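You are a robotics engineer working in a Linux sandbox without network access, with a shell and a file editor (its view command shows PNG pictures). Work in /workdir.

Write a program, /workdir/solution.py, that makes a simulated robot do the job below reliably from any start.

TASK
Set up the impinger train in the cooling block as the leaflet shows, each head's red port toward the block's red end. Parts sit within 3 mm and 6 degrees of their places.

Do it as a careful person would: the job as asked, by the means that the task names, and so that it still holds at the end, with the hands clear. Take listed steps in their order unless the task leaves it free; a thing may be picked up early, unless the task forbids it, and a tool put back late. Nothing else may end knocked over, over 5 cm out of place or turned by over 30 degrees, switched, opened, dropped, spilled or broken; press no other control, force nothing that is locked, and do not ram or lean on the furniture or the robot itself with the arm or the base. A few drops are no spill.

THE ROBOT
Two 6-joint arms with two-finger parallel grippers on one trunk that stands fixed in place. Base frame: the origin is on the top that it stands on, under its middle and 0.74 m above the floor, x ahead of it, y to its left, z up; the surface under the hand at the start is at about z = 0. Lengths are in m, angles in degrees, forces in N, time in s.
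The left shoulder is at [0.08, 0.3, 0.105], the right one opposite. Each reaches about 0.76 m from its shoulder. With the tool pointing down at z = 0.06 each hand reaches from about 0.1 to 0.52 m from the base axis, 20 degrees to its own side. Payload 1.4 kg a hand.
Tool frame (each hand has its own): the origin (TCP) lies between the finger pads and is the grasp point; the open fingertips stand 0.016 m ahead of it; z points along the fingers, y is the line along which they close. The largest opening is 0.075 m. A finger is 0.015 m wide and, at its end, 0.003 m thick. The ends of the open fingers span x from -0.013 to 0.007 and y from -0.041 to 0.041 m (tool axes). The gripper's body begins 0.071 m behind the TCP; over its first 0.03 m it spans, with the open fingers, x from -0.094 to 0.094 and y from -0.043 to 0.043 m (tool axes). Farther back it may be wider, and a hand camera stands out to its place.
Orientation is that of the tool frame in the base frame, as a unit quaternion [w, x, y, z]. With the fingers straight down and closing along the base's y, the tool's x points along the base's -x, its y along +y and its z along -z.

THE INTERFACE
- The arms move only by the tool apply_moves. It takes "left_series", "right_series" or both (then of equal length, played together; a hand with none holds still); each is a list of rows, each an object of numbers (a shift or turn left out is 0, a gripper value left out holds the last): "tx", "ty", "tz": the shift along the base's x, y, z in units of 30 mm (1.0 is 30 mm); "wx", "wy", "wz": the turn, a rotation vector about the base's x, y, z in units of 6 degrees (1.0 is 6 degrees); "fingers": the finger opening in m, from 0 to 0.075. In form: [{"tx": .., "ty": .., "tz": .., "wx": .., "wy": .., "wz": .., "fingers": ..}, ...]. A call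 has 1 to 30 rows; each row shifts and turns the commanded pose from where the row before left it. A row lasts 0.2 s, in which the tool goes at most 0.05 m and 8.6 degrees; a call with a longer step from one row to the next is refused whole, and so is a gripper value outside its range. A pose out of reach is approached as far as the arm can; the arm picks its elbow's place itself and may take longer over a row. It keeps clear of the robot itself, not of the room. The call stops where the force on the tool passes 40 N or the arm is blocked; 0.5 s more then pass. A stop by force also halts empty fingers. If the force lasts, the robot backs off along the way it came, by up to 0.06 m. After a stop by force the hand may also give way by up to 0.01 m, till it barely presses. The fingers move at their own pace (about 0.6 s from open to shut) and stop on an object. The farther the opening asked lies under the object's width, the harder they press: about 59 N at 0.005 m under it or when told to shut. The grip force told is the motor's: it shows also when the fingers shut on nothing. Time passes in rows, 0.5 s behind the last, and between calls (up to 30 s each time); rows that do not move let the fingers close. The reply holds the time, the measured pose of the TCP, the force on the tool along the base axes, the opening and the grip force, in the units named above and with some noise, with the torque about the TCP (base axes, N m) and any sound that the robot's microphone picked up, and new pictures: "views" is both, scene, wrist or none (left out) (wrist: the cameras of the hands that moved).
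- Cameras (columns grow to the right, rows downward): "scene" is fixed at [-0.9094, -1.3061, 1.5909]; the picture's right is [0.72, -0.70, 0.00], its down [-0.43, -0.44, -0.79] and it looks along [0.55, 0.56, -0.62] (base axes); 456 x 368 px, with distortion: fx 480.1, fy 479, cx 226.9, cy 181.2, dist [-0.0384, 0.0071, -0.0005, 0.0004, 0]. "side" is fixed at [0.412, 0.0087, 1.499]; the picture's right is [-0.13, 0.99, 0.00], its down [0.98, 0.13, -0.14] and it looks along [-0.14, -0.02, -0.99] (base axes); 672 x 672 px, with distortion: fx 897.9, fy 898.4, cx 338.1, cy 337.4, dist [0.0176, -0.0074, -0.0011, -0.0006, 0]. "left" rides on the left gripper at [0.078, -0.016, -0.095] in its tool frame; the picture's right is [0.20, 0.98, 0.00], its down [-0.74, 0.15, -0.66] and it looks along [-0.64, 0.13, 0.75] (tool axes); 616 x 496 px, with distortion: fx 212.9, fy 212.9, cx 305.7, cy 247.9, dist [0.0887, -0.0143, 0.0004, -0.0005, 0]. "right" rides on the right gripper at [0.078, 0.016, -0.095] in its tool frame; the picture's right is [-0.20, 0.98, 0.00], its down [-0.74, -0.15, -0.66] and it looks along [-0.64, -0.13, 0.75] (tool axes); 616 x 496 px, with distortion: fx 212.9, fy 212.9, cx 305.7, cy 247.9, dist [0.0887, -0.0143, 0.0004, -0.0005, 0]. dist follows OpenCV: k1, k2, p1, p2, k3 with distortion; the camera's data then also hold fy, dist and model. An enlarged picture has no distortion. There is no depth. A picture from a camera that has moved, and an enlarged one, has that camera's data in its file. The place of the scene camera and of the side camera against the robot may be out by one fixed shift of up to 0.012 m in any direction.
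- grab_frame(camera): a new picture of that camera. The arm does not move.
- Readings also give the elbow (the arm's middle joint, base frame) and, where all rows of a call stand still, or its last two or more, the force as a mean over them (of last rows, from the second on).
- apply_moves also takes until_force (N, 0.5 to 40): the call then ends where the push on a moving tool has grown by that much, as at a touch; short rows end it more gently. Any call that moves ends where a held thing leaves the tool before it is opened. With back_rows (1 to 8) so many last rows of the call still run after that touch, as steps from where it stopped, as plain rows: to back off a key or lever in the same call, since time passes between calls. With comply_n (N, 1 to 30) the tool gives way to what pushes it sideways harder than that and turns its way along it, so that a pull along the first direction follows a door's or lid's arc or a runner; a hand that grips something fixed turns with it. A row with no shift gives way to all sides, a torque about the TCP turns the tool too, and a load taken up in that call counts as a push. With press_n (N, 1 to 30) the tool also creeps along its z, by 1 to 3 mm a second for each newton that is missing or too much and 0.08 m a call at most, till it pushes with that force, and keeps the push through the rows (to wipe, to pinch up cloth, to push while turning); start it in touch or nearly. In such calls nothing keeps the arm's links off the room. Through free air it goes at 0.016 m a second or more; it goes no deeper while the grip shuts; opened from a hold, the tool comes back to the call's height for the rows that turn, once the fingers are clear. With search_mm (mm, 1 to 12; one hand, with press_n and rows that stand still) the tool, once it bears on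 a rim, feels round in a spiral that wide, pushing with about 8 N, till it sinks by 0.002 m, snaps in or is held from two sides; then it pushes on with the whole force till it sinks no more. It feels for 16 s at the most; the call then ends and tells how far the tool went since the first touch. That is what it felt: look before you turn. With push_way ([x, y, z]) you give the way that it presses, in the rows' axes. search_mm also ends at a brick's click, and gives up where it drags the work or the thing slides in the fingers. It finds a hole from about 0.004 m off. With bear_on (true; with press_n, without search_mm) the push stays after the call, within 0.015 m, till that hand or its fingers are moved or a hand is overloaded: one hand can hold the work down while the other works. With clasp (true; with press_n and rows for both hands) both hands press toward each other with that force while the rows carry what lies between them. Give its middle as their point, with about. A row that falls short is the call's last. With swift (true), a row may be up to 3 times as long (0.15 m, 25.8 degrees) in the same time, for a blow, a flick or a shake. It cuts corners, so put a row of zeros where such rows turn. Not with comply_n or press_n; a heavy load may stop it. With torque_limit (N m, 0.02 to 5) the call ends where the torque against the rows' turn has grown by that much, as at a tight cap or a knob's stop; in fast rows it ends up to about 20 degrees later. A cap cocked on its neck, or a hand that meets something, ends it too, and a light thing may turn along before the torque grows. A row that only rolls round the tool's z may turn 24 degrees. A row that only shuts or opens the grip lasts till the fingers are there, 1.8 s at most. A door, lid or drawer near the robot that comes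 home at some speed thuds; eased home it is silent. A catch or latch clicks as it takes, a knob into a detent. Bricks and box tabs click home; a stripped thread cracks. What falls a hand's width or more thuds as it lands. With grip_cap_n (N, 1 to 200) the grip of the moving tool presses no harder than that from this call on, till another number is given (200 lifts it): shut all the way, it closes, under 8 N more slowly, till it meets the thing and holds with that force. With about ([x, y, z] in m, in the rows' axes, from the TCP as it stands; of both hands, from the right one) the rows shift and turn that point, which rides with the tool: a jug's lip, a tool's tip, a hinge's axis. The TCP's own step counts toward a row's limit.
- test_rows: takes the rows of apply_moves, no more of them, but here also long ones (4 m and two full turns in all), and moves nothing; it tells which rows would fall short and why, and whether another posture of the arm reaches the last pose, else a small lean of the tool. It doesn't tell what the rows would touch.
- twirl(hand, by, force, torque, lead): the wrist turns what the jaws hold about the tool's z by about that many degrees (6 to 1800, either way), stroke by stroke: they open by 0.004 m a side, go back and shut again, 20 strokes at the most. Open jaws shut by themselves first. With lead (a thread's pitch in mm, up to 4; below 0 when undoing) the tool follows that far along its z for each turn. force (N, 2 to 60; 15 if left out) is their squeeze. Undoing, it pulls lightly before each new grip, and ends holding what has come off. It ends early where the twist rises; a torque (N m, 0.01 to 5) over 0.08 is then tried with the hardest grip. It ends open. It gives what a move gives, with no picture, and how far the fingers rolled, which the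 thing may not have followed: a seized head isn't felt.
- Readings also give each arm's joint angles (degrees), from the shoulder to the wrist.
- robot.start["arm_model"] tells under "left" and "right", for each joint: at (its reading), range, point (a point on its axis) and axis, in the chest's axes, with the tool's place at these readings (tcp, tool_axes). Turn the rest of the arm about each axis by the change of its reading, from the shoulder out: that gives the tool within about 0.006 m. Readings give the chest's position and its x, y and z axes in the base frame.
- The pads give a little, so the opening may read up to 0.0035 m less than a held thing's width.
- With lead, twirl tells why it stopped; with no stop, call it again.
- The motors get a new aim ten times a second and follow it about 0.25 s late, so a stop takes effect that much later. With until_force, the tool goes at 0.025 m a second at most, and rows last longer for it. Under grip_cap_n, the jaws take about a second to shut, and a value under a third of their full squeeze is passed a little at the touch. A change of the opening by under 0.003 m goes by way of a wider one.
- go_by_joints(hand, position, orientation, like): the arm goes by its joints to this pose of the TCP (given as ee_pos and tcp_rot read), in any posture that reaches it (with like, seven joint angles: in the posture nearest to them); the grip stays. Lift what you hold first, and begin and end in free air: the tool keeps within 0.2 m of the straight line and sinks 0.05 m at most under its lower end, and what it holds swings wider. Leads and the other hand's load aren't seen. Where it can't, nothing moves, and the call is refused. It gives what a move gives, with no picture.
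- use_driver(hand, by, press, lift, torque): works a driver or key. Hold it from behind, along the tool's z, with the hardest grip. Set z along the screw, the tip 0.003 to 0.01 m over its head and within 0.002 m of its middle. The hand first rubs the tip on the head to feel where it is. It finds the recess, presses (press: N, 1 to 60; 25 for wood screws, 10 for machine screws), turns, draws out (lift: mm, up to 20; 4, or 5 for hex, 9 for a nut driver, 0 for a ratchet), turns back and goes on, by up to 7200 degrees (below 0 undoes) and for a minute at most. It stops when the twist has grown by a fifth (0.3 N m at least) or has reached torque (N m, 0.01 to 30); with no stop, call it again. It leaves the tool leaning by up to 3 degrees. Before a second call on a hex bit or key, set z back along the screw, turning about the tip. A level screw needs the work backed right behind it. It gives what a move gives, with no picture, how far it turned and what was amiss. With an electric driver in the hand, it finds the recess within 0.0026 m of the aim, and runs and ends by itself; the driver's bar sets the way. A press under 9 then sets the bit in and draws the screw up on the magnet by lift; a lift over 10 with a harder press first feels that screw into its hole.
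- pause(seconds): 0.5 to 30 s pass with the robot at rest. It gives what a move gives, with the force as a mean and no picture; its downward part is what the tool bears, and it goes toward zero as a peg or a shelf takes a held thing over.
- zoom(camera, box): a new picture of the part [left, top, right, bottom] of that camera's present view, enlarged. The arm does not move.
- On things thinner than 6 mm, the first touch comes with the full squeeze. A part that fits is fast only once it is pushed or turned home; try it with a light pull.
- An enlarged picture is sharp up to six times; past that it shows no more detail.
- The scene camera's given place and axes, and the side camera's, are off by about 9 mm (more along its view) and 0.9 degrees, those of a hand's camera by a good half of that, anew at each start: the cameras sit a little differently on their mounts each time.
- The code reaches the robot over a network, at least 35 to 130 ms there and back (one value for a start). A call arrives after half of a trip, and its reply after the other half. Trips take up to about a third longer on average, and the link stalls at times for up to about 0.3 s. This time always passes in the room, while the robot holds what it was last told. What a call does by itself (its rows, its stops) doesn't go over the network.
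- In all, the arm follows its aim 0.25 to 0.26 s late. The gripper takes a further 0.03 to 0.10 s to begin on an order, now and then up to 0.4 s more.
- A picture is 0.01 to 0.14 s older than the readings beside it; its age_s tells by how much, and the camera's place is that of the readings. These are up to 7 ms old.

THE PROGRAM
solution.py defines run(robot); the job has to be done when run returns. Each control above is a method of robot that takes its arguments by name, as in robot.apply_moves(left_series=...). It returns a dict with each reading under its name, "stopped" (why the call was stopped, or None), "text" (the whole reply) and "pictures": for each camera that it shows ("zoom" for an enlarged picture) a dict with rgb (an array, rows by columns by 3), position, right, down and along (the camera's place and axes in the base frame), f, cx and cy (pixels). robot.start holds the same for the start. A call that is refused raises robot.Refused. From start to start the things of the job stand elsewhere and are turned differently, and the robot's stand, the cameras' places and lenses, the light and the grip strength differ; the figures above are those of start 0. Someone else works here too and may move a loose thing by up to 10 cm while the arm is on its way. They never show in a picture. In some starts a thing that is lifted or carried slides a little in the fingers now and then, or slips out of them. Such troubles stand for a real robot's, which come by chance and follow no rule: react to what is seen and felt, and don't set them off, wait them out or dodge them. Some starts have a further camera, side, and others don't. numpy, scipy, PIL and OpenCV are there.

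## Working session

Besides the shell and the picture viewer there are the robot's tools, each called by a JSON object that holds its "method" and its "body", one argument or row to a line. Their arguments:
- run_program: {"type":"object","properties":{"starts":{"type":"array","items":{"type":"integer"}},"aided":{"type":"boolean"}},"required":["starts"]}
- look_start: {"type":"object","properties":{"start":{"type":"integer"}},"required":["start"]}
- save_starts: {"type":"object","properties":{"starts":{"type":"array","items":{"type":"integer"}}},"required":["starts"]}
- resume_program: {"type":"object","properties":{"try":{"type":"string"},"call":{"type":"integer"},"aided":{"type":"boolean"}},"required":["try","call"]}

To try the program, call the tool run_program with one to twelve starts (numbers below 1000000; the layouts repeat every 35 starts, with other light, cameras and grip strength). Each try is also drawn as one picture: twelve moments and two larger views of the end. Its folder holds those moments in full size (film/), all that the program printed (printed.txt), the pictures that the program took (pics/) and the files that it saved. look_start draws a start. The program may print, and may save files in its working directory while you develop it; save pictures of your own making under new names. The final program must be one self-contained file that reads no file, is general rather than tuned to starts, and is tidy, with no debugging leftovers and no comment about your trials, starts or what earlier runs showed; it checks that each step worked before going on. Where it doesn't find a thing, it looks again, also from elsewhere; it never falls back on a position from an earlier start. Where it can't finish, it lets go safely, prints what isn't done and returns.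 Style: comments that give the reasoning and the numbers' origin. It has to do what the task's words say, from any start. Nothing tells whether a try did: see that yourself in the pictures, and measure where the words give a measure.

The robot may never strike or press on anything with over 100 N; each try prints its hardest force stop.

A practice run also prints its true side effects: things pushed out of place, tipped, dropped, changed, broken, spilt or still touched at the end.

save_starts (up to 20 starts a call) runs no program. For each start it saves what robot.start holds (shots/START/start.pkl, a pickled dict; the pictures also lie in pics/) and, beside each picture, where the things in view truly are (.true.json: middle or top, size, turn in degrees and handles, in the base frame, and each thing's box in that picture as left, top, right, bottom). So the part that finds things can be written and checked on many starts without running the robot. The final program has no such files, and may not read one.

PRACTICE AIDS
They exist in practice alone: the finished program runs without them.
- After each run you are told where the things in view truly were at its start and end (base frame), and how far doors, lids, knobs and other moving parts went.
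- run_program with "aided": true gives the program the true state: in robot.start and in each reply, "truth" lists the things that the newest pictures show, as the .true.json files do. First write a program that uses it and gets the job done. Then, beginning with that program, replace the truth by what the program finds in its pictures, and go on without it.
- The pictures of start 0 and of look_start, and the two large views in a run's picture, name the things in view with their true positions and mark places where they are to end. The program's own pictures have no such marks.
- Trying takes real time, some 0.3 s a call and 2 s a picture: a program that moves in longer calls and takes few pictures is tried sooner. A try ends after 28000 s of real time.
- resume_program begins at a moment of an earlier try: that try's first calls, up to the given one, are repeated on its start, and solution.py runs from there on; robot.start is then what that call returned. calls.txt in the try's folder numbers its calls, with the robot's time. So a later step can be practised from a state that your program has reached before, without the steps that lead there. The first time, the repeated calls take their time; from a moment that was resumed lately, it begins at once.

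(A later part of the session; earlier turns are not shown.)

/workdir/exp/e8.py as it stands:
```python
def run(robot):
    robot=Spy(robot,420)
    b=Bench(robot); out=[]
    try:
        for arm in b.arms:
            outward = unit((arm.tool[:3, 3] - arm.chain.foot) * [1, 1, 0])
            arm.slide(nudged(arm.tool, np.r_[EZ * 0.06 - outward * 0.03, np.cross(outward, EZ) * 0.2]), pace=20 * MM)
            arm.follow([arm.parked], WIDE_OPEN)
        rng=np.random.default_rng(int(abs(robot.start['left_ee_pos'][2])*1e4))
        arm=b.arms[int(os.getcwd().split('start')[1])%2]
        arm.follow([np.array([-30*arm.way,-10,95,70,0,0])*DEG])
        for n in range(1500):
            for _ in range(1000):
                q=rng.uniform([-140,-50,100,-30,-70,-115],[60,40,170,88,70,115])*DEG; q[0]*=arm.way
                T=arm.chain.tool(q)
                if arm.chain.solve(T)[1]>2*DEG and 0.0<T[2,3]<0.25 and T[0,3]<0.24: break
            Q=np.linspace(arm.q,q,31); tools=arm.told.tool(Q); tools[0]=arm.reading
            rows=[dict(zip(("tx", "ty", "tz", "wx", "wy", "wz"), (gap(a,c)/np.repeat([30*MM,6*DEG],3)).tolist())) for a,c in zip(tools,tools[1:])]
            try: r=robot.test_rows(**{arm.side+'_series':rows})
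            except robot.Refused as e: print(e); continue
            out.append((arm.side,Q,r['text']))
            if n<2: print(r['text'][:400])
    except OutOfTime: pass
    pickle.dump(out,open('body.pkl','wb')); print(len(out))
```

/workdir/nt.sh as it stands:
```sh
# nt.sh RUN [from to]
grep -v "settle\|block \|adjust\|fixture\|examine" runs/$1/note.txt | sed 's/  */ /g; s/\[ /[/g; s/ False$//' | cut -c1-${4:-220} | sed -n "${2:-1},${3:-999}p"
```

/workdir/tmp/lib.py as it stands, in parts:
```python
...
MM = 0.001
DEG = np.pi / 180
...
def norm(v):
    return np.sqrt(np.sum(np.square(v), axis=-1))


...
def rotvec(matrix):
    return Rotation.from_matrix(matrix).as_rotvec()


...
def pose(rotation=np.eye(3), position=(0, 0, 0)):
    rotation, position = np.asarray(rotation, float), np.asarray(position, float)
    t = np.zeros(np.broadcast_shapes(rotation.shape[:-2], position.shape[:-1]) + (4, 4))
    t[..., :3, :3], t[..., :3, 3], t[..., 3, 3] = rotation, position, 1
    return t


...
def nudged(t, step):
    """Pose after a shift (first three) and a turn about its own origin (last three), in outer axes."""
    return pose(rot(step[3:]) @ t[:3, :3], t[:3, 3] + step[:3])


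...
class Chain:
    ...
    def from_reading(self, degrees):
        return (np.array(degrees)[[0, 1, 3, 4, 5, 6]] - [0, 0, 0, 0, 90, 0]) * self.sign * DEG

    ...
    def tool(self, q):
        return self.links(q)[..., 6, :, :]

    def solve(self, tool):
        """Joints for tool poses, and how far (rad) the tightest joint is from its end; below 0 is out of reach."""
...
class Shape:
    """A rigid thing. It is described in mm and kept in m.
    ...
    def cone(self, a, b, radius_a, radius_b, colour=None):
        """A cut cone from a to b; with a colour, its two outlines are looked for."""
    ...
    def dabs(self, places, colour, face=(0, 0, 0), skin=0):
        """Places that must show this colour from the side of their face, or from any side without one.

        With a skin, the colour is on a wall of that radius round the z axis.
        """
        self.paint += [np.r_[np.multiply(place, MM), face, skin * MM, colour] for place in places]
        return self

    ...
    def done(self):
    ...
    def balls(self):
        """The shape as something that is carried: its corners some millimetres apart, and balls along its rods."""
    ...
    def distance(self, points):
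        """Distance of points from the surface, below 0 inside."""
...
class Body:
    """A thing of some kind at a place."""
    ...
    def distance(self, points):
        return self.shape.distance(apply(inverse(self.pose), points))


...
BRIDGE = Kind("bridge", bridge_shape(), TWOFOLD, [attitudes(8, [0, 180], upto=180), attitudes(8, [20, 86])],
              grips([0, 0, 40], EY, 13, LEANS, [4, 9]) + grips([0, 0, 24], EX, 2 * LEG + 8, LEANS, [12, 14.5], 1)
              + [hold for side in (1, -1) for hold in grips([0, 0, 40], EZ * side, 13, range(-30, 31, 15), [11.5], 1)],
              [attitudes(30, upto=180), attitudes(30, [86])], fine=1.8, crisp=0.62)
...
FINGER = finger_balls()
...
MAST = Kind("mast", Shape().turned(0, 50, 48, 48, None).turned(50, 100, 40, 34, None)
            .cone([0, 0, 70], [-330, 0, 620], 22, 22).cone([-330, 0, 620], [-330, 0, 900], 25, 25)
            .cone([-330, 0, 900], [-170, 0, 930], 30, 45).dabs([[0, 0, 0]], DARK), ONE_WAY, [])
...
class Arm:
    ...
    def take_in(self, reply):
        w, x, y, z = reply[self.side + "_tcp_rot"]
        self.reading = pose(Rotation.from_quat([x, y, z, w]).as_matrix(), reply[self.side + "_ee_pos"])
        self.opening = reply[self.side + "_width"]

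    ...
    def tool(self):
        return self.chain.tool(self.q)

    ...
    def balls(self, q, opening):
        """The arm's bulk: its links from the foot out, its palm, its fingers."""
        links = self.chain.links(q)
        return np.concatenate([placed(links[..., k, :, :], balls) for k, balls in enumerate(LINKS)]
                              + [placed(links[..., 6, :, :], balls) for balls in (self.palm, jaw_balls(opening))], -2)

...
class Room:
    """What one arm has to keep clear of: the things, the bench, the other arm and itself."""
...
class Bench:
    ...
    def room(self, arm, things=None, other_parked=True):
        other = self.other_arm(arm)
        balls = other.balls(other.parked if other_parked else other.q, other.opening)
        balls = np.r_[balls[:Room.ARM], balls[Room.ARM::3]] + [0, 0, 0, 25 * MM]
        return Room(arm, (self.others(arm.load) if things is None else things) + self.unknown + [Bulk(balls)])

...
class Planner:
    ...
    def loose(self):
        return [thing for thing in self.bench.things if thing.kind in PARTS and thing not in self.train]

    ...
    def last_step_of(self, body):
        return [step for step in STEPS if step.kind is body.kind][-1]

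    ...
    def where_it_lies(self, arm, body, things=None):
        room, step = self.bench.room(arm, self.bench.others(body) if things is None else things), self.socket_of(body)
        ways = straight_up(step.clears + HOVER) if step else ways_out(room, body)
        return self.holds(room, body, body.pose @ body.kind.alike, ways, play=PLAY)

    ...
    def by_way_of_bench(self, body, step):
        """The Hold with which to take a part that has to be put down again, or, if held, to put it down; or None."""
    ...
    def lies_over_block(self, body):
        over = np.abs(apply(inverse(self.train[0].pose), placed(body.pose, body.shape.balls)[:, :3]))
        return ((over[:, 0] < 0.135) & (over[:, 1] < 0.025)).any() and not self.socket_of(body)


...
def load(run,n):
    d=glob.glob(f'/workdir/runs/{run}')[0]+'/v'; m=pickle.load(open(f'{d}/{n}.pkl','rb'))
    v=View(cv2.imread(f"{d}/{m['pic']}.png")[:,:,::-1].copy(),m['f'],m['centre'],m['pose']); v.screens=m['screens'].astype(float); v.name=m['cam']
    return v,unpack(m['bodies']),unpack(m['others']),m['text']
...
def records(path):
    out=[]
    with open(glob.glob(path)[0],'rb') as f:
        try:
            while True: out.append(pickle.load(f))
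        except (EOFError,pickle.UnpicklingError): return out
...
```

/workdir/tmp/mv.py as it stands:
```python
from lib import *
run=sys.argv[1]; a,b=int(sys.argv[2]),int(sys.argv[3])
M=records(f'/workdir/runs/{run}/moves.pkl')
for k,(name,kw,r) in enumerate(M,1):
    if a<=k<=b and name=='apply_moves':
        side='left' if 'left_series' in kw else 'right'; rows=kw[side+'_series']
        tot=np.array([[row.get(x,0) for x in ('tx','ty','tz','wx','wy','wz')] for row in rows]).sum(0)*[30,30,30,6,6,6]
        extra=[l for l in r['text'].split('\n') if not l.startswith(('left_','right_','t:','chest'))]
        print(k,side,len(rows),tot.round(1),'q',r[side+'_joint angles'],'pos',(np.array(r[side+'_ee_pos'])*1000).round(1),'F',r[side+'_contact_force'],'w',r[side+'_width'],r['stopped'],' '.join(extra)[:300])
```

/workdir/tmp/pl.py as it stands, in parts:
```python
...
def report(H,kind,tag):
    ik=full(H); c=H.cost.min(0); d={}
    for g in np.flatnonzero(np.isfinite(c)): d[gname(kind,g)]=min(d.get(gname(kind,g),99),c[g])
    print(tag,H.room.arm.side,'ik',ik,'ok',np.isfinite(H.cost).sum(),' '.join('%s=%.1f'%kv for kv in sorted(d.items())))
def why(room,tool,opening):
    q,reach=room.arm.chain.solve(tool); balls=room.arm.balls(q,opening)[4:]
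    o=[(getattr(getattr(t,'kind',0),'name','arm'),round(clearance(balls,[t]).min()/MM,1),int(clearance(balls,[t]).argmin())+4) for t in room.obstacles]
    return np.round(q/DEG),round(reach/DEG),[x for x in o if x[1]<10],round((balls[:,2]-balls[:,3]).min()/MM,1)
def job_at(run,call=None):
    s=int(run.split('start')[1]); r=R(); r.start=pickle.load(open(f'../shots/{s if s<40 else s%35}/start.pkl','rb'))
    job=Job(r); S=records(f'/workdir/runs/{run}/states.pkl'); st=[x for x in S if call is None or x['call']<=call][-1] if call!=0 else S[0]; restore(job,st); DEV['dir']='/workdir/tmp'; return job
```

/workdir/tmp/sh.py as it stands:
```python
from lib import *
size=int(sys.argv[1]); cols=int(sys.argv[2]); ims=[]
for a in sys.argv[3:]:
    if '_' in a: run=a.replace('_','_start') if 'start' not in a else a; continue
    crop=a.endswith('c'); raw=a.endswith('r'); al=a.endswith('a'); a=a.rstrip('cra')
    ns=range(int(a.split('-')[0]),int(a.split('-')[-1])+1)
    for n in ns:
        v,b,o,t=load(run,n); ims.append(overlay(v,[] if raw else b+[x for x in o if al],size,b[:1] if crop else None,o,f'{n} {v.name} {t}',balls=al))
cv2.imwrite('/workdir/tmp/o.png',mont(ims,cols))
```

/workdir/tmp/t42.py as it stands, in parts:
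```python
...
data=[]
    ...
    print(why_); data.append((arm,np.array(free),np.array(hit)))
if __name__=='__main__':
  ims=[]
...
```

View /workdir/tmp/o.png

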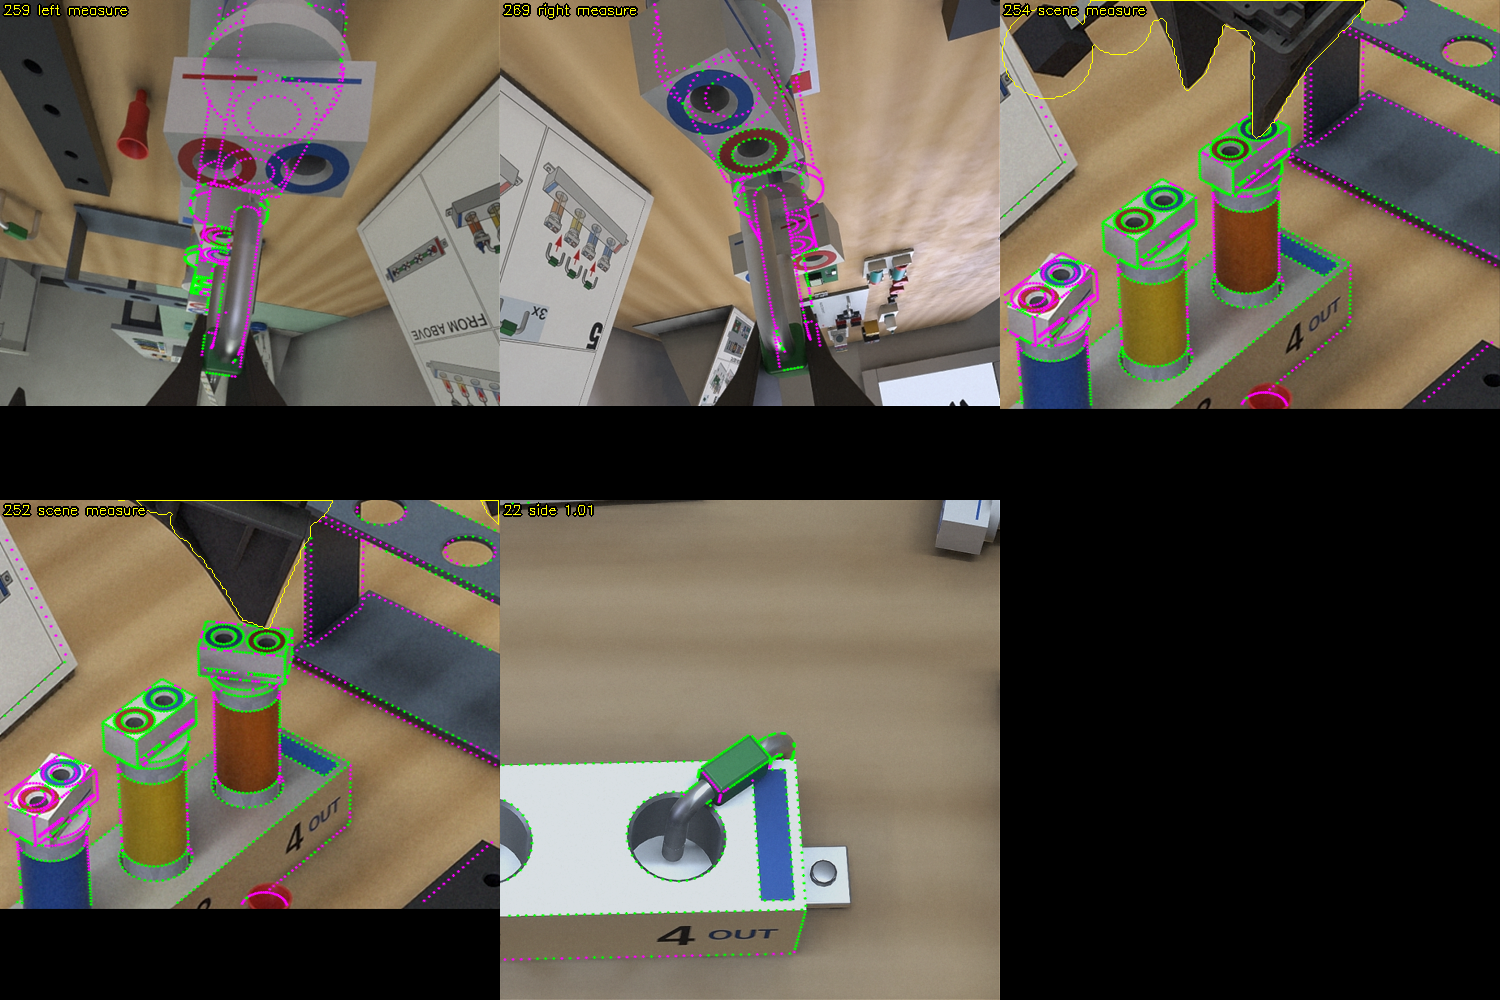

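```bash
cd /workdir/tmp; python3 mv.py 017_start5 371 387 | cut -c1-210;  python3 sh.py 500 3 017_5 204a 207a 208a 209a 210a 211a; sh ../nt.sh 2>/dev/null; cd ..; sh nt.sh 017_start14 1 40 150 | grep -v "refit\|measure" | head -24; cd tmp; cat > t44.py <<'E'
from pl import *
job=job_at('017_start14',0); P=job.planner
for t in P.loose():
    if t.kind is BRIDGE: print(t.middle/MM,rotvec(t.pose[:3,:3])/DEG,P.lies_over_block(t))
t=[t for t in P.loose() if P.lies_over_block(t)][0]
for arm in job.bench.arms: H=P.where_it_lies(arm,t); print(H.ways[:,-1]); report(H,t.kind,'lies')
print(P.by_way_of_bench(t,P.last_step_of(t)))
E
python3 t44.py
```

```text
371 left 24 [ 184.2 -155.9  -17.3   -3.7  -62.9 -116.2] q [42.7, 35.1, 0.0, 66.4, 35.6, 39.9, -44.7] pos [ 384.2 -145.2  159.7] F [1.1, -1.3, 1.5] w 0.0616 None left joints allow a turn about the tool's z of: [
375 left 2 [-1.7 -8.2 -7.9 -0.4  0.4  0. ] q [43.1, 36.4, 0.0, 66.2, 34.1, 39.9, -43.7] pos [ 384.3 -151.9  152.3] F [-3.5, 3.5, -0.5] w 0.0616 None left joints allow a turn about the tool's z of: [70.0, -160.0
376 left 1 [-1.8 -1.5 -0.5 -0.4 -0.1  0. ] q [43.4, 36.4, 0.0, 67.3, 32.5, 39.9, -42.9] pos [ 382.5 -154.8  149.3] F [2.3, -1.1, 1.3] w 0.0616 None left joints allow a turn about the tool's z of: [70.0, -160.0]
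377 left 1 [-0.   1.4  2.5 -0.  -0.3 -0. ] q [43.4, 36.4, 0.0, 67.1, 33.1, 39.9, -43.2] pos [ 382.1 -153.4  148.9] F [-2.0, 0.8, -1.2] w 0.0616 None left joints allow a turn about the tool's z of: [70.0, -160.0
378 left 1 [ 0.4 -0.   2.9 -0.4 -0.5  0.1] q [43.4, 35.9, 0.0, 67.7, 32.2, 39.9, -43.1] pos [ 382.5 -153.8  150.8] F [2.5, -1.5, 0.0] w 0.0616 None left joints allow a turn about the tool's z of: [70.0, -160.0]
379 left 4 [ -6.1 -21.8 -11.4  -0.1   0.1  -0.1] q [45.5, 37.6, 0.0, 67.2, 29.1, 41.2, -40.7] pos [ 375.1 -172.6  143.5] F [-2.2, 2.3, -0.9] w 0.0616 None left joints allow a turn about the tool's z of: [70.0, 
380 left 2 [ 0.4 -6.4 -6.   0.2  0.1  0.1] q [46.1, 38.8, 0.0, 66.5, 28.0, 41.6, -40.2] pos [ 375.1 -179.7  138.1] F [-3.3, 3.5, -2.1] w 0.0616 None left joints allow a turn about the tool's z of: [70.0, -160.0
381 left 1 [ 0.4  0.7 -0.6  0.3  0.2  0.2] q [46.0, 39.4, 0.0, 65.5, 28.7, 41.5, -40.2] pos [ 376.3 -180.1  137.9] F [-2.6, 3.0, -0.3] w 0.0616 None left joints allow a turn about the tool's z of: [70.0, -160.0
382 left 1 [-0.  0.  0. -0. -0.  0.] q [46.0, 39.5, 0.0, 65.3, 28.6, 41.3, -39.9] pos [ 376.6 -180.6  138.3] F [-1.3, 1.4, 0.3] w 0.0416 None left joints allow a turn about the tool's z of: [70.0, -160.0]
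383 left 30 [-6.8 -0.8  0.3 -3.4  6.5 87.2] q [66.4, 33.3, 0.0, 75.7, 19.0, 130.2, 28.7] pos [ 368.1 -177.9  140. ] F [-3.4, 7.6, -0.8] w 0.0416 None left joints allow a turn about the tool's z of: [150.0, -90.
384 left 6 [-0.9 -1.2 -3.3 -0.4  1.4 17.5] q [68.6, 47.3, 0.0, 48.8, 48.6, 143.1, 51.3] pos [ 367.7 -178.6  137.2] F [-6.0, 14.6, 0.3] w 0.0416 None left joints allow a turn about the tool's z of: [40.0, -60.0]
385 left 1 [ 1.2 -4.  -1.9 -0.4 -0.8  0.3] q [69.0, 48.1, 0.0, 47.5, 49.7, 143.6, 51.9] pos [ 366.1 -179.9  137.2] F [-4.2, 13.2, -0.5] w 0.0416 None left joints allow a turn about the tool's z of: [40.0, -60.0
386 left 1 [ 2.8 -2.7 -1.9 -0.7 -0.6 -0. ] q [68.8, 47.8, 0.0, 48.2, 48.8, 143.9, 51.4] pos [ 368.5 -179.3  137.9] F [-1.7, -4.8, 6.0] w 0.0416 None left joints allow a turn about the tool's z of: [40.0, -60.0]
387 left 1 [-0.  0.  0. -0. -0.  0.] q [68.7, 47.8, 0.0, 48.5, 49.4, 145.4, 50.9] pos [ 370.4 -173.3  136.7] F [-3.1, 4.7, 4.1] w 0.0609 None left joints allow a turn about the tool's z of: [40.0, -60.0]
 9 12 2 c6 mount left 0.89 [-5.65 -1.29 4.06 0.39 0.65 -0.03]
 42 52 4 c22 mount right 0.97 [9.36 5.34 -5.48 -0.08 0.26 -0.05]
 62 86 6 c36 fixed side [6.57 2.23 5.16 0.31 0.29 0.49]
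 62 87 6 c37 fixed scene [-3.66 -5.08 5.05 -0.36 -0.84 0.14]
 96 180 33 c54 confirm head stand 0.78 [-0.33 -0.75 -1.64 -0.62 -0. 0.58] #34
 98 183 33 c56 inspect right 1.04 ['#35', '#36']
 100 187 34 c58 inspect right 1.03 ['#37', '#38']
 104 192 34 c60 confirm fittings rack 1.08 [-2.29 0.81 -0.73 0.15 -0.1 0.24] #39
 106 201 36 c62 inspect right 0.96 ['#40', '#41']
 111 206 36 c64 inspect right 1.03 ['#42', '#43']
 115 210 37 c66 inspect left 1.02 ['#44', '#45']
 123 229 41 c72 inspect right 1.00 ['#49', '#50']
 126 235 41 c74 inspect right 1.08 ['#51', '#52']
 130 239 42 c76 inspect right 1.05 ['#53', '#54']
 134 254 44 c82 inspect left 1.06 ['#58', '#59']
 137 258 44 c84 inspect left 1.14 ['#60', '#61']
 140 261 44 c86 inspect left 1.02 ['#62', '#63']
 145 274 47 c92 inspect left 1.05 ['#65', '#66']
 158 294 49 c101 inspect left 0.96 ['#68', '#69']
 158 295 49 c101 TAKE blue bottle [226.55 174.58 51.76] right cost 0.20 w 32 [75. 35. 68. 50. -14. -25.] [0. 0. 60.]
 169 305 50 c104 again 0.76 [1.61 4.55 4. 0.69 0.32 -0.03] ['#70']
 176 310 50 c110 width 30.90 [1.02 0.83 0.09 0.2 0.08 0.11]
 178 315 50 c112 INSERT 1 blue bottle cost 0.07 facing -135 [48. 21. 87. 51. -21. -44.]
 190 337 50 c124 aim 0.70 0.38
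[ 130.58 -130.45   24.01] [-0.05  0.14 14.08] False
[ 399.91 -236.52   26.48] [  0.12   0.02 124.75] True
[396.36  77.4    3.99] [ 42.54 -95.79 -94.3 ] False
[[0.09 0.   0.06]]
lies left ik 9 ok 0 
[[0.09 0.   0.06]]
lies right ik 42 ok 0 
None
```

View /workdir/tmp/o.png

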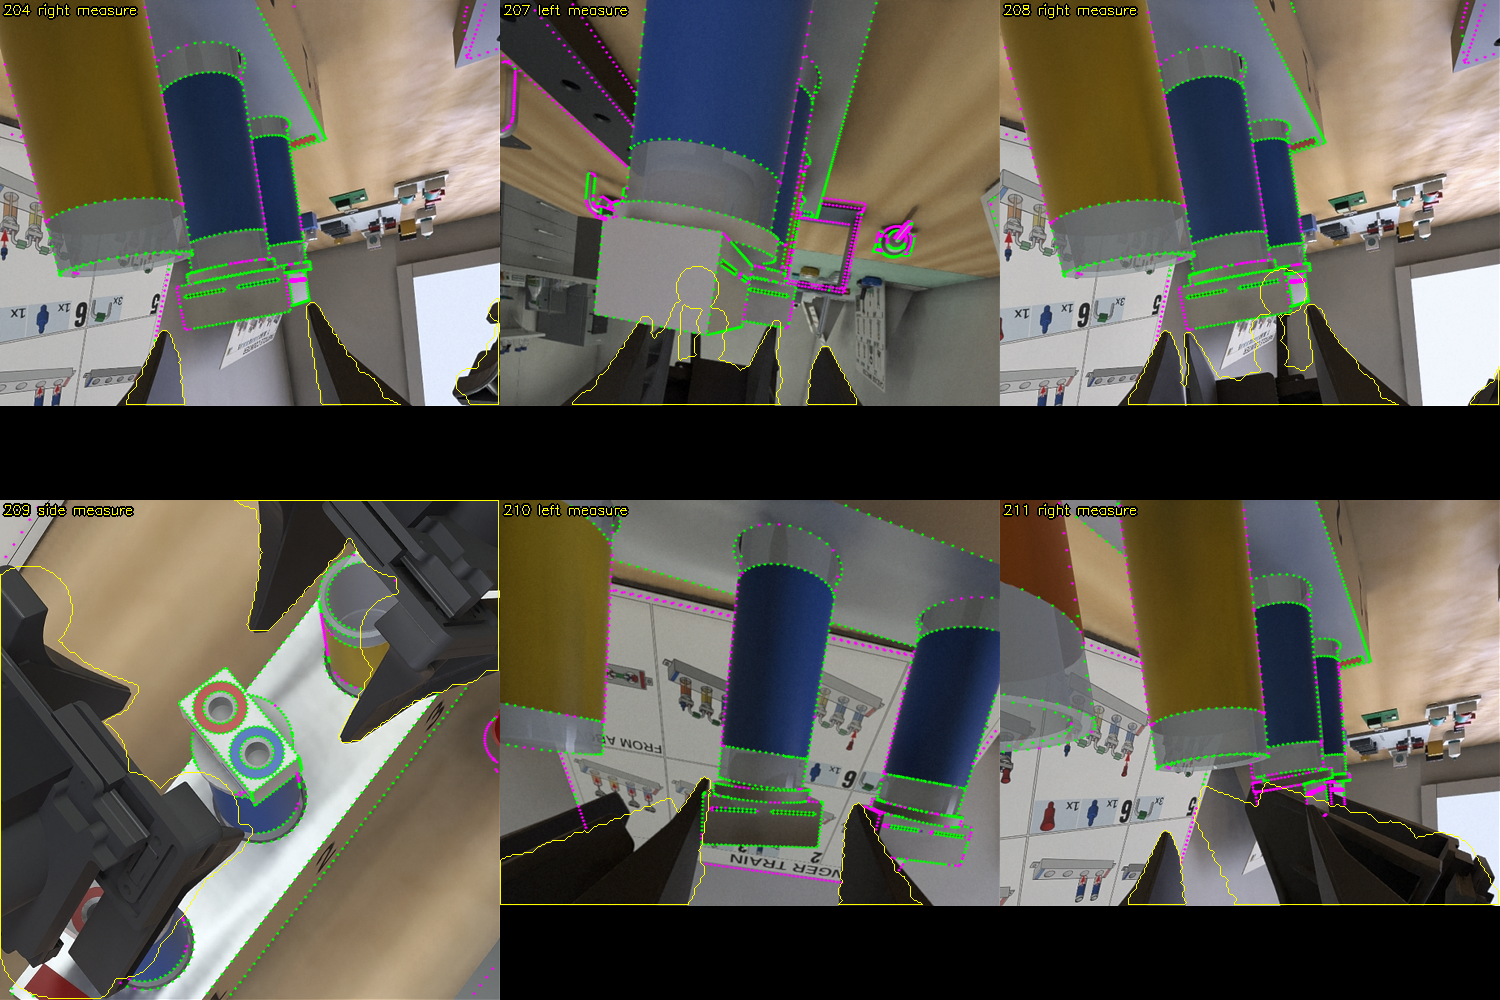

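```bash
cd /workdir/tmp; python3 mv.py 017_start5 388 397 | cut -c1-330 | sed 's/[a-z]* joints allow.*//'; cat > t45.py <<'E'
from pl import *
def replay(run,call,step=1):
    job=job_at(run,call-1); b=job.bench; M=records(f'/workdir/runs/{run}/moves.pkl')
    prev=[r for n,k,r in M[:call-1] if 'left_ee_pos' in r][-1]
    for a in b.arms: a.take_in(prev)
    kw=M[call-1][1]; arm=b.arms['right_series' in kw]; T=arm.reading; op=arm.opening
    for k,row in enumerate(kw[arm.side+'_series']):
        T=nudged(T,np.array([row.get(x,0) for x in ('tx','ty','tz','wx','wy','wz')])*np.repeat([30*MM,6*DEG],3)); op=row.get('fingers',op)
        q=arm.told.solve(T)[0]+arm.slip
        if k%step==0: print(k,(arm.chain.tool(q)[:3,3]/MM).round(),why(b.room(arm,other_parked=False),arm.chain.tool(q),op))
if __name__=='__main__': replay(sys.argv[1],int(sys.argv[2]))
E
python3 t45.py 017_start5 391
```

```text
388 left 6 [-35.7  -1.5  18.4  -0.1   0.3   0. ] q [70.0, 49.2, 0.0, 45.5, 54.4, 147.9, 57.4] pos [ 361.6 -173.6  138.7] F [2.4, 15.4, -6.6] w 0.0612 None 
391 left 30 [-197.4  732.4  121.    -9.    38.8   62.2] q [-75.2, -11.8, 0.0, 82.9, 80.3, 82.3, -6.4] pos [141.7 541.7 268.6] F [1.7, -1.8, -2.9] w 0.0616 None 
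392 left 1 [-10.    2.   -0.7   0.2   0.5   1. ] q [-77.5, -12.1, 0.0, 83.3, 80.2, 82.0, -8.0] pos [131.2 543.7 267.7] F [2.1, 0.9, 1.2] w 0.0616 None 
393 right 30 [-186.8 -332.9  -42.    65.    52.8 -164. ] q [-86.0, 3.2, 0.0, 115.6, 58.9, 60.7, 39.9] pos [ 183.4 -544.9   97. ] F [1.1, -1.9, 1.1] w 0.0515 None 
394 right 8 [-83.8 -11.1 -42.3  26.4   8.6 -40.9] q [-103.1, 11.1, 0.0, 116.5, 64.3, 69.4, 66.9] pos [  99.5 -556.2   54.9] F [1.3, -0.8, 0.4] w 0.0515 None 
397 right 2 [ 0.3  2.5 -8.4  0.3 -0.2 -1. ] q [-103.3, 11.4, 0.0, 118.2, 62.5, 69.4, 68.0] pos [  99.6 -554.    47.2] F [0.9, -2.0, 0.6] w 0.0515 None 
0 [ 377. -156.  133.] (array([-69.,  49.,  46.,  58.,  57.,  58.]), 17, [('blue bottle', np.float64(9.9), 46), ('head', np.float64(-4.9), 121), ('head', np.float64(-5.5), 66), ('blue bottle', np.float64(8.9), 106), ('arm', np.float64(-20.5), 156)], np.float64(87.6))
1 [ 393. -138.  139.] (array([-66.,  47.,  47.,  59.,  55.,  57.]), 18, [('head', np.float64(3.0), 136), ('head', np.float64(0.3), 66), ('arm', np.float64(-6.8), 156)], np.float64(98.1))
2 [ 416. -108.  148.] (array([-61.,  44.,  48.,  61.,  51.,  56.]), 19, [], np.float64(114.5))
3 [435. -77. 157.] (array([-57.,  42.,  49.,  62.,  48.,  55.]), 20, [], np.float64(127.6))
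4 [450. -46. 165.] (array([-53.,  39.,  50.,  64.,  44.,  53.]), 21, [], np.float64(130.2))
5 [462. -14. 174.] (array([-48.,  36.,  51.,  66.,  40.,  52.]), 22, [], np.float64(132.7))
6 [471.  19. 183.] (array([-44.,  34.,  53.,  67.,  37.,  51.]), 21, [], np.float64(135.0))
7 [476.  51. 192.] (array([-39.,  31.,  54.,  69.,  33.,  49.]), 19, [], np.float64(137.2))
8 [479.  82. 201.] (array([-35.,  28.,  55.,  71.,  29.,  48.]), 17, [], np.float64(139.2))
9 [478. 113. 210.] (array([-30.,  26.,  56.,  72.,  26.,  47.]), 16, [], np.float64(141.1))
10 [474. 142. 218.] (array([-26.,  23.,  57.,  74.,  22.,  45.]), 14, [], np.float64(142.8))
11 [468. 170. 227.] (array([-21.,  20.,  58.,  76.,  18.,  44.]), 12, [], np.float64(144.3))
12 [459. 196. 236.] (array([-17.,  18.,  59.,  77.,  15.,  43.]), 11, [], np.float64(145.6))
13 [449. 220. 244.] (array([-13.,  15.,  61.,  79.,  11.,  41.]), 9, [], np.float64(146.7))
14 [436. 242. 253.] (array([-8., 13., 62., 81.,  7., 40.]), 7, [], np.float64(147.7))
15 [422. 261. 261.] (array([-4., 10., 63., 82.,  4., 39.]), 6, [], np.float64(148.5))
16 [412. 273. 267.] (array([-1.,  8., 64., 83.,  1., 38.]), 5, [], np.float64(148.9))
17 [408. 278. 269.] (array([ 1.,  7., 64., 84.,  0., 38.]), 4, [], np.float64(149.1))
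18 [406. 289. 269.] (array([ 2.,  7., 64., 84.,  0., 37.]), 4, [], np.float64(149.2))
19 [401. 314. 268.] (array([ 7.,  6., 66., 83.,  0., 34.]), 5, [], np.float64(149.3))
20 [390. 351. 267.] (array([13.,  4., 68., 83.,  0., 31.]), 5, [], np.float64(149.5))
21 [376. 386. 266.] (array([19.,  3., 70., 82.,  0., 27.]), 6, [], np.float64(149.7))
22 [357. 419. 265.] (array([26.,  1., 72., 82.,  0., 24.]), 6, [], np.float64(149.8))
23 [336. 448. 263.] (array([32., -1., 73., 81.,  0., 21.]), 7, [], np.float64(149.8))
24 [311. 474. 262.] (array([38., -2., 75., 81.,  0., 17.]), 7, [], np.float64(149.7))
25 [284. 497. 260.] (array([45., -4., 77., 80.,  0., 14.]), 8, [], np.float64(149.6))
26 [255. 516. 258.] (array([51., -5., 79., 80.,  0., 10.]), 8, [], np.float64(149.4))
27 [224. 532. 256.] (array([58., -7., 81., 79.,  0.,  7.]), 9, [], np.float64(149.1))
28 [193. 543. 254.] (array([64., -8., 83., 79.,  0.,  3.]), 9, [], np.float64(148.8))
29 [172. 548. 252.] (array([ 68., -10.,  84.,  78.,   0.,   1.]), 10, [], np.float64(148.6))
```

```bash
cd /workdir/tmp; cat > t43.py <<'E'
from t42 import *
from scipy.optimize import minimize
FB=np.concatenate([arm.balls(f,.075)*[1,arm.way,1,1] for arm,f,h in data]); HB=np.concatenate([arm.balls(h,.075)*[1,arm.way,1,1] for arm,f,h in data])
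def own(B): return np.array([(cdist(h[:,:3],c[:,:3])-h[:,3:]-c[:,3]).min() for h,c in zip(B[:,Room.ARM:],B[:,:Room.FOOT+5])])
def box(B,lo,hi):
    B=B[:,Room.FOOT+5:]; o=np.maximum(lo-B[...,:3],B[...,:3]-hi); return (norm(np.maximum(o,0))+np.minimum(o.max(-1),0)-B[...,3]).min(1)
def mast(B): return np.array([(Body(MAST,pose()).distance(x[:,:3])-x[:,3]).min() for x in B])
for B in (FB,HB): B[:,4:-2*len(FINGER),3]+=.004
lo,hi=np.array([.022,.2,0]),np.array([.098,.4,.06]); pc=[1,5,25,50,75,90,95,99]
o,d,m=own(HB),box(HB,lo,hi),mast(HB)
print('box',np.percentile(d[(o>.01)&(m>.07)&(d<.1)],pc)/MM,'own',np.percentile(o[(d>.02)&(m>.07)&(o<.1)],pc)/MM)
H=HB[(o>.012)&(d>.015)&(m<.07)]; F=FB[mast(FB)<.1]
def model(x,B):
    s=Shape().box([0,0,0],[2*x[0],2*x[1],2*x[2]]).cone([0,0,x[3]],[-330,0,x[4]],x[5],x[6]).dabs([[0,0,0]],0).done()
    B=B[:,12::]; return (s.distance(B[...,:3].reshape(-1,3)).reshape(B.shape[:2])-B[...,3]).min(1)
f=lambda x:np.minimum(np.logaddexp(0,model(x,H)/.003),6).sum()*2+np.minimum(np.logaddexp(0,-model(x,F[::2])/.003),6).sum()
r=minimize(f,[55,55,100,70,620,45,45],method='Powell',options=dict(maxfev=500)); print(r.x,np.percentile(model(r.x,H),pc)/MM,np.percentile(model(r.x,F),[0,1,5,10,25])/MM)
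rr=records(f'/workdir/runs/017_start17/moves.pkl')[411][2]; arm=data[0][0]; print(model(r.x,arm.balls(arm.told.from_reading(rr['left_joint angles'])[None],.052))/MM)
E
python3 t43.py | tail -4; cat dry.sh t33.py t34.py t35.py mp.py
```

```text
Counter({"the arm would meet the robot's body": 709, 'every row is in reach': 541, 'the arm would meet the other arm': 2})
box [-20.15 -17.02  -9.92  -6.11  -1.07   3.06   5.22  10.24] own [-27.73 -26.6  -15.44 -10.71  -5.82   0.13   2.65   5.42]
[ 46.02  44.12  54.85  79.07 848.9   31.78  56.42] [-36.81 -28.67 -18.5  -12.16  -7.74  -3.27  -0.27   4.3 ] [-26.55 -11.09  -0.31   5.87  15.08]
[12.05]
export OPENBLAS_NUM_THREADS=1; timeout 550 python3 t33.py 016_start{0,1,2,3,6,7,8,9} 010_start18 > a.txt 2>&1 &
timeout 550 python3 t33.py 016_start{10,11,12,13} 015_start{4,5,26,30} 010_start31 > b.txt 2>&1; wait; cat a.txt b.txt | sed 's/B.32([0-9.]*) #[1-4] //g; s/\(\[[^]]*\]\)\( \1\)*/\1/g'
# offline dry run of the executive with perfect execution
from pl import *
class Dry(Job):
    def mv(s,arm,tool,opening,tag):
        q=arm.chain.solve(tool)[0]; t0=time.time(); r=s.bench.room(arm).route(q,opening,s.bench.rng)
        if r is None: s.log.append('NOROUTE(%s)'%tag); raise Trouble('no route')
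        s.put(arm,tool,opening)
    def put(s,arm,tool,opening): arm.reading=arm.told.tool(arm.chain.solve(tool)[0]-arm.slip); arm.opening=opening; arm.realign(pose())
    def take(s,body,h):
        s.planner.spoilt.append(h.tool); s.mv(h.arm,h.arm.chain.backed(h.tool),h.opening,'take'); s.planner.spoilt.pop()
        a=h.arm; c=s.bench.room(a,s.bench.others(body)).for_arm(a.chain.solve(h.tool[None])[0],h.opening)[0][0]
        s.log.append('%s%s%d(%.1f%s)'%({'b':'U' if body.kind is BRIDGE else 'B','y':'B','o':'B','h':'H','n':'Z' if body.kind is NOZZLE else 'N'}[body.kind.name[0]],a.side[0],round(h.width/MM),h.cost,' c%.0f'%(c/MM) if c<.005 else ''))
        a.load,a.grip,a.width=body,inverse(body.pose)@h.tool,h.width; s.put(a,shifted(h.tool,h.way_out[-1]),h.width)
    def end(s,h,tag):
        a=h.arm; s.planner.spoilt.append(h.tool); s.mv(a,shifted(h.tool,h.way_out[-1]),a.opening,tag); s.planner.spoilt.pop()
        p=a.load; a.load=None; p.pose=h.place; s.put(a,a.chain.backed(h.tool),h.opening); return p
    def put_down(s,h): s.end(h,'down'); s.log.append('v')
    def insert(s,h,step): s.train.append(s.end(h,'ins')); s.log.append('#%d%s'%(len(s.train)-1,'(%.1f)'%h.cost if h.cost>2 else ''))
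    def turn(s,head,h):
        s.twists[head]+=1; s.planner.spoilt.append(h.tool); s.mv(h.arm,h.arm.chain.backed(h.tool),h.opening,'turn'); s.planner.spoilt.pop()
        s.put(h.arm,h.arm.chain.backed(h.place@inverse(head.pose)@h.tool),h.opening); head.pose=h.place; s.log.append('T')
    def check(s,*a): return True
def dry(run):
    s=int(run.split('start')[1]); r=R(); r.start=pickle.load(open(f'../shots/{s%35}/start.pkl','rb')); DEV['dir']='/workdir/tmp'
    j=Dry(r); b=j.bench; j.log=[]
    b.things=unpack(records(f'../runs/{run}/states.pkl')[0]['things'] if os.path.exists(f'../runs/{run}/states.pkl') else pickle.load(open(f'../runs/{run}/things.pkl','rb'))[0])
    b.block=next(t for t in b.things if t.kind is BLOCK)
    for t in b.things:
        if t.kind is RACK and t.middle[0]<.1: t.pose=shifted(b.block.pose,[-.13,0,0])
        if t.kind in BOTTLES and t.pose[2,3]>.03: t.pose[2,3]=0
    b.search=b.travel=lambda *a:0; j.planner=Planner(b); j.train=j.planner.train; b.survey(1); j.unfound=len(b.missing())
    for a in b.arms: j.put(a,a.chain.tool(a.parked),.075)
    t0=time.time(); n=0
    for _ in range(90):
        try: j.go_on()
        except Trouble as t:
            j.log.append('['+str(t)[:30]+']'); n+=1
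            if n>3: break
        if j.finished or time.time()-t0>200: break
    print(run,'OK' if j.finished else 'FAIL','%.0fs'%(time.time()-t0),' '.join(j.log),flush=True); return j
if __name__=='__main__':
    for run in sys.argv[1:]: dry(run)
from t33 import *; from mp import *
import io,contextlib
ims=[]; out={}
for run in sys.argv[1:]:
    with contextlib.redirect_stdout(io.StringIO()): j=dry(run)
    st=STEPS[len(j.train)-1]; stuck=[x for x in j.planner.loose() if x.kind is st.kind]
    ims.append(topmap(j.bench.things,stuck,text=run))
    for x in stuck:
        o=''
        for a in j.bench.arms:
            for nm,th in (('now',None),('notrain',j.bench.others(x,*j.train[1:])),('fixed',j.bench.others(*j.planner.loose(),*j.train[1:]))):
                h=cheapest(x.kind.grip_costs,j.planner.where_it_lies(a,x,th)); o+=' %s:%s=%s'%(a.side[0],nm,h and '%.1f/%d'%(h.cost,h.width/MM))
        print(run,x.middle,'tilt %.0f'%(angle_between(x.pose[:3,2],EZ)/DEG),'xz %.2f'%x.pose[2,0],o)
cv2.imwrite('o.png',mont(ims,3))
from t33 import *; from mp import *
import io,contextlib,collections
print(len(HEAD.grips),collections.Counter(np.round(HEAD.widths/MM)))
print(collections.Counter((round(apply(g,EZ*.009)[2]/MM),gname(HEAD,k)) for k,g in enumerate(HEAD.grips) if HEAD.widths[k]<.01))
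for run in sys.argv[1:]:
    with contextlib.redirect_stdout(io.StringIO()): j=dry(run)
    st=STEPS[len(j.train)-1]; x=[x for x in j.planner.loose() if x.kind is st.kind][-1]
    H=j.planner.where_it_lies(j.bench.arms[1],x); print(run,H.ways[:,-1],np.isfinite(H.cost).sum())
    T=H.tools[0]; c=Holds.hindrance(H.room,T,H.widths+.01); print(np.isfinite(c).sum())
    q,reach=H.room.arm.chain.solve(T); th,be=H.room.for_arm(q,H.widths+.01); sc=np.where(reach>3*DEG,np.minimum(th,be),-1)
    for g in np.argsort(-sc)[:4]: print('  ',gname(HEAD,g),why(H.room,T[g],H.widths[g]+.01),why(H.room,H.room.arm.chain.backed(T[g]),H.widths[g]+.01)[1:])
from pl import *
COL={'head':(255,255,255),'bridge':(0,200,0),'nozzle':(0,0,255),'nipple':(255,80,0),'head stand':(150,120,100),'fittings rack':(60,60,60),'cooling block':(190,190,190),'leaflet':(220,220,160)}
def topmap(things,mark=(),size=420,c=None,span=.62,text=''):
    blk=next(t for t in things if t.kind is BLOCK); c=np.array([.33,blk.middle[1]-.12]) if c is None else c
    im=np.full((size,size,3),(70,110,140),np.uint8); k=size/span
    P=lambda p:np.int32(np.c_[(c[1]-p[:,1])*k+size/2,(c[0]-p[:,0])*k+size/2])
    for t in sorted(things,key=lambda t:t.kind in PARTS):
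        pts=t.corners; n=len(t.shape.boxes)*8; groups=list(pts[:n].reshape(-1,8,3))+list(pts[n:].reshape(-1,24,3))
        for g in groups:
            h=cv2.convexHull(P(g)); cv2.fillConvexPoly(im,h,(255,0,255) if t in mark else COL.get(t.kind.name,(0,170,220) if t.kind in BOTTLES else (30,30,30))); cv2.polylines(im,[h],True,(0,0,0))
    cv2.putText(im,text,(3,14),0,.5,(0,255,255)); return im
```

```bash
cd /workdir/tmp; cp -r ../src src_bak2; python3 t34.py 016_start0 016_start3 015_start4 016_start2 015_start26; python3 t35.py 016_start0 016_start3 | cut -c1-400
```

```text
016_start0 [ 0.59 -0.34  0.01] tilt 90 xz 0.00  l:now=None l:notrain=None l:fixed=None r:now=None r:notrain=None r:fixed=None
016_start3 [ 0.6  -0.38  0.02] tilt 90 xz 0.00  l:now=None l:notrain=None l:fixed=None r:now=None r:notrain=None r:fixed=None
015_start4 [ 0.29 -0.03  0.08] tilt 90 xz 0.00  l:now=0.2/42 l:notrain=0.2/42 l:fixed=0.2/42 r:now=0.4/42 r:notrain=0.4/42 r:fixed=0.4/42
016_start2 [ 0.29 -0.02  0.08] tilt 0 xz 0.00  l:now=0.5/16 l:notrain=0.5/16 l:fixed=0.5/16 r:now=0.5/16 r:notrain=0.5/16 r:fixed=0.5/16
015_start26 [ 0.14 -0.34  0.02] tilt 0 xz 0.00  l:now=None l:notrain=None l:fixed=None r:now=None r:notrain=None r:fixed=None
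1586 Counter({np.float64(6.0): 1432, np.float64(42.0): 96, np.float64(36.0): 48, np.float64(21.0): 10})
Counter({(-55, '6:150'): 48, (-55, '6:135'): 48, (-54, '6:120'): 48, (-54, '6:105'): 48, (-54, '6:90'): 48, (-67, '6:150'): 48, (-67, '6:135'): 48, (-66, '6:120'): 48, (-66, '6:105'): 48, (-66, '6:90'): 48, (-81, '6:150'): 48, (-80, '6:135'): 48, (-80, '6:120'): 48, (-80, '6:105'): 48, (-79, '6:90'): 48, (-78, '6:75'): 48, (-95, '6:150'): 48, (-94, '6:135'): 48, (-93, '6:120'): 48, (-93, '6:105'):
016_start0 [[-0.05 -0.08  0.06]
 [-0.   -0.09  0.06]
 [-0.08 -0.05  0.06]] 200
2
   6:90 (array([-14.,  64.,  36.,  75.,  29., -11.]), 7, [('head stand', np.float64(6.8), 111)], np.float64(3.9)) (27, [], np.float64(38.0))
   6:90 (array([-18.,  67.,  35.,  72.,  44.,  -8.]), 6, [('head stand', np.float64(5.8), 45)], np.float64(1.5)) (25, [], np.float64(29.4))
   6:120 (array([-21.,  35., 112., -18.,  46., -44.]), 34, [('head stand', np.float64(1.0), 126)], np.float64(0.2)) (31, [('head stand', np.float64(-3.4), 45)], np.float64(17.8))
   6:120 (array([-21.,  37., 108., -16.,  46., -44.]), 34, [], np.float64(-0.3)) (31, [('head stand', np.float64(-2.9), 45), ('space', np.float64(6.0), 17)], np.float64(17.3))
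016_start3 [[0.   0.   0.06]] 255
0
   6:75 (array([-17.,  34., 104.,  -3.,  16., -89.]), 29, [('head stand', np.float64(-9.4), 91)], np.float64(4.3)) (30, [('head stand', np.float64(-5.0), 26)], np.float64(31.6))
   6:75 (array([-17.,  40.,  85.,  26.,  16., -89.]), 29, [('head stand', np.float64(-6.6), 31)], np.float64(5.3)) (31, [('head stand', np.float64(-5.8), 81)], np.float64(38.8))
   6:45 (array([-19.,  54.,  54.,  60.,  46.,  95.]), 23, [('head stand', np.float64(-10.6), 99), ('space', np.float64(3.7), 45)], np.float64(6.1)) (18, [('space', np.float64(-20.7), 45)], np.float64(33.4))
   6:45 (array([-18.,  54.,  55.,  58.,  46.,  93.]), 25, [('head stand', np.float64(-10.6), 99)], np.float64(6.1)) (20, [('head stand', np.float64(3.2), 95), ('space', np.float64(-10.0), 45)], np.float64(33.4))
```

View /workdir/tmp/o.png

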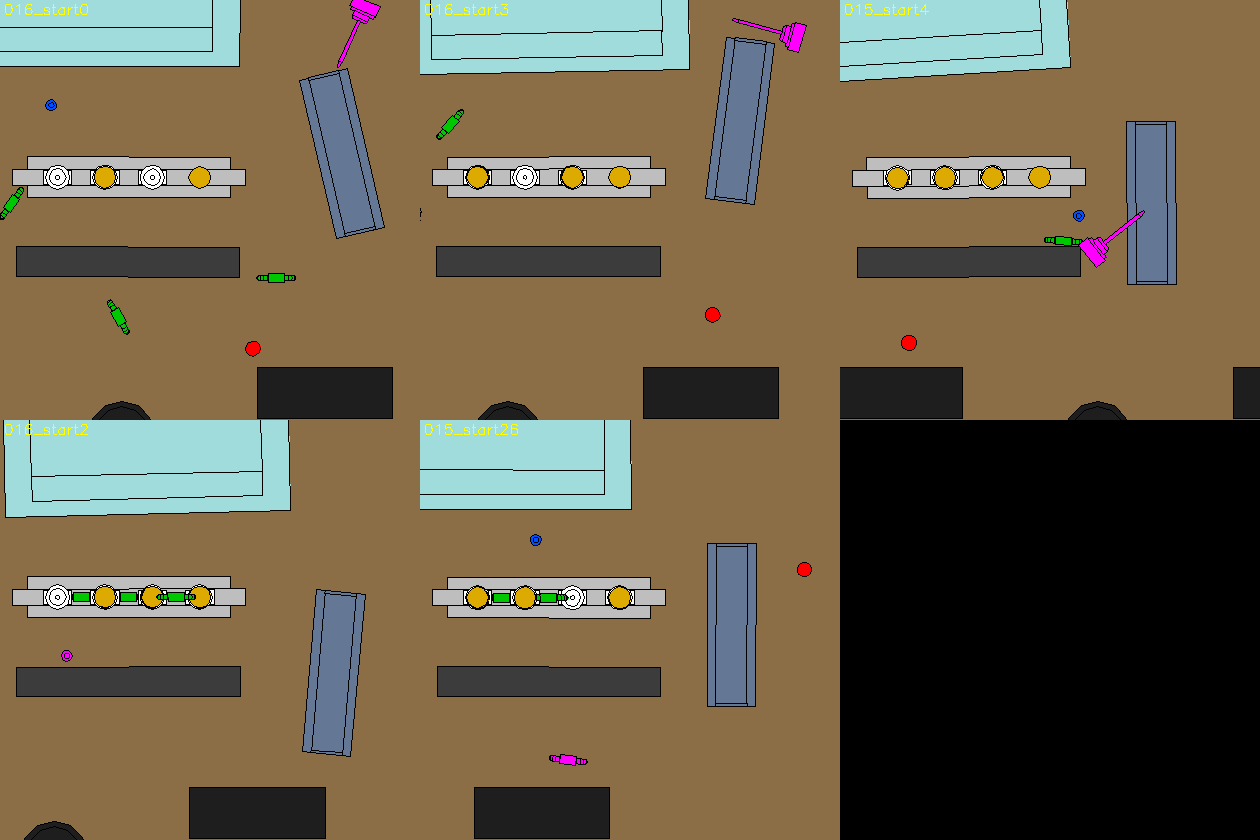

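```bash
cd /workdir/tmp; cat > t46.py <<'E'
import json,glob,numpy as np
for s in range(35):
    T={}
    for f in glob.glob(f'../shots/{s}/pics/*.true.json'):
        d=json.load(open(f)); d=d if isinstance(d,list) else d.get('things',d)
        for t in d: T[(t['name'],tuple(np.round(t.get('middle',t.get('top')),3)))]=t
    out=[]; st=[t for (n,p),t in T.items() if n=='head stand'][0]; a=np.radians(st.get('turned',st.get('turn',0))); 
    for (n,p),t in T.items():
        if n.split()[-1] in('bottle','head','tube','nozzle','nipple') and n.split()[0] in ('impinger','bridge','inlet','outlet'):
            p=np.array(p); r=min(np.hypot(p[0]-.06,p[1]-y) for y in (.3,-.3)); d=p[:2]-st['middle'][:2]; u,v=d@[np.cos(a),np.sin(a)],d@[-np.sin(a),np.cos(a)]
            why=('foot%.0f '%(r*1e3) if r<.17 else '')+('far ' if p[0]>.53 else '')+('mast ' if np.hypot(*p[:2])<.135 else '')+('stand(%.0f,%.0f) '%(u*1e3,v*1e3) if abs(u)<.14 and abs(v)<.05 else '')
            if why: out.append(f"{n.split()[-1]}{(p*1e3).astype(int).tolist()} {why}")
    print(s,'; '.join(out))
E
python3 t46.py
```

```text
Traceback (most recent call last):
  File "/workdir/tmp/t46.py", line 6, in <module>
    for t in d: T[(t['name'],tuple(np.round(t.get('middle',t.get('top')),3)))]=t
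                                   ~~~~~~~~^^^^^^^^^^^^^^^^^^^^^^^^^^^^^^^^
TypeError: unsupported operand type(s) for *: 'NoneType' and 'float'
```

```bash
cd /workdir/tmp; head -c 500 ../shots/0/pics/*side.true.json; echo; cat tab.py
```

```text
{"time_s": 0.0, "things": [{"name": "impinger bottle", "centre": [0.506, 0.276, 0.053], "size": [0.032, 0.032, 0.105], "yaw": -14.0, "tilt": 0, "foot_top_z": [0.0, 0.105], "box": [485, 541, 517, 563]}, {"name": "impinger bottle", "centre": [0.16, 0.198, 0.053], "size": [0.032, 0.032, 0.105], "yaw": -142.0, "tilt": 0, "foot_top_z": [0.0, 0.105], "box": [461, 311, 490, 341]}, {"name": "impinger bottle", "centre": [0.269, 0.201, 0.053], "size": [0.032, 0.032, 0.105], "yaw": 123.0, "tilt": 0, "foot_
import json,glob
def truth(s):
    seen={}
    for f in sorted(glob.glob(f'/workdir/shots/{s}/pics/*.true.json')):
        for t in json.load(open(f))['things']:
            seen[(t['name'],tuple(t.get('centre',t.get('top',[]))))]=t
    return list(seen.values())
if __name__=='__main__':
  names={}
  for s in range(36):
    T=truth(s)
    o=f'{s}:'
    for n,a in [('impinger bottle','B'),('impinger head','H'),('bridge tube','U'),('inlet nozzle','Z'),('outlet nipple','N'),('head stand','S')]:
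        o+=' '+a
        for t in T:
            if t['name']==n:
                o+=' (%d,%d'%(t['centre'][0]*100,t['centre'][1]*100)
                if n=='head stand': o+=' y%d'%t['yaw']
                if t['tilt']!=(90 if a=='H' else 0): o+=' t%d z%d'%(t['tilt'],t['centre'][2]*1000)
                elif a=='H' and t['centre'][2]!=0.018: o+=' z%d'%(t['centre'][2]*1000)
                o+=')'
    for t in T: names[t['name']]=names.get(t['name'],0)+1
    print(o)
  print(names)
```

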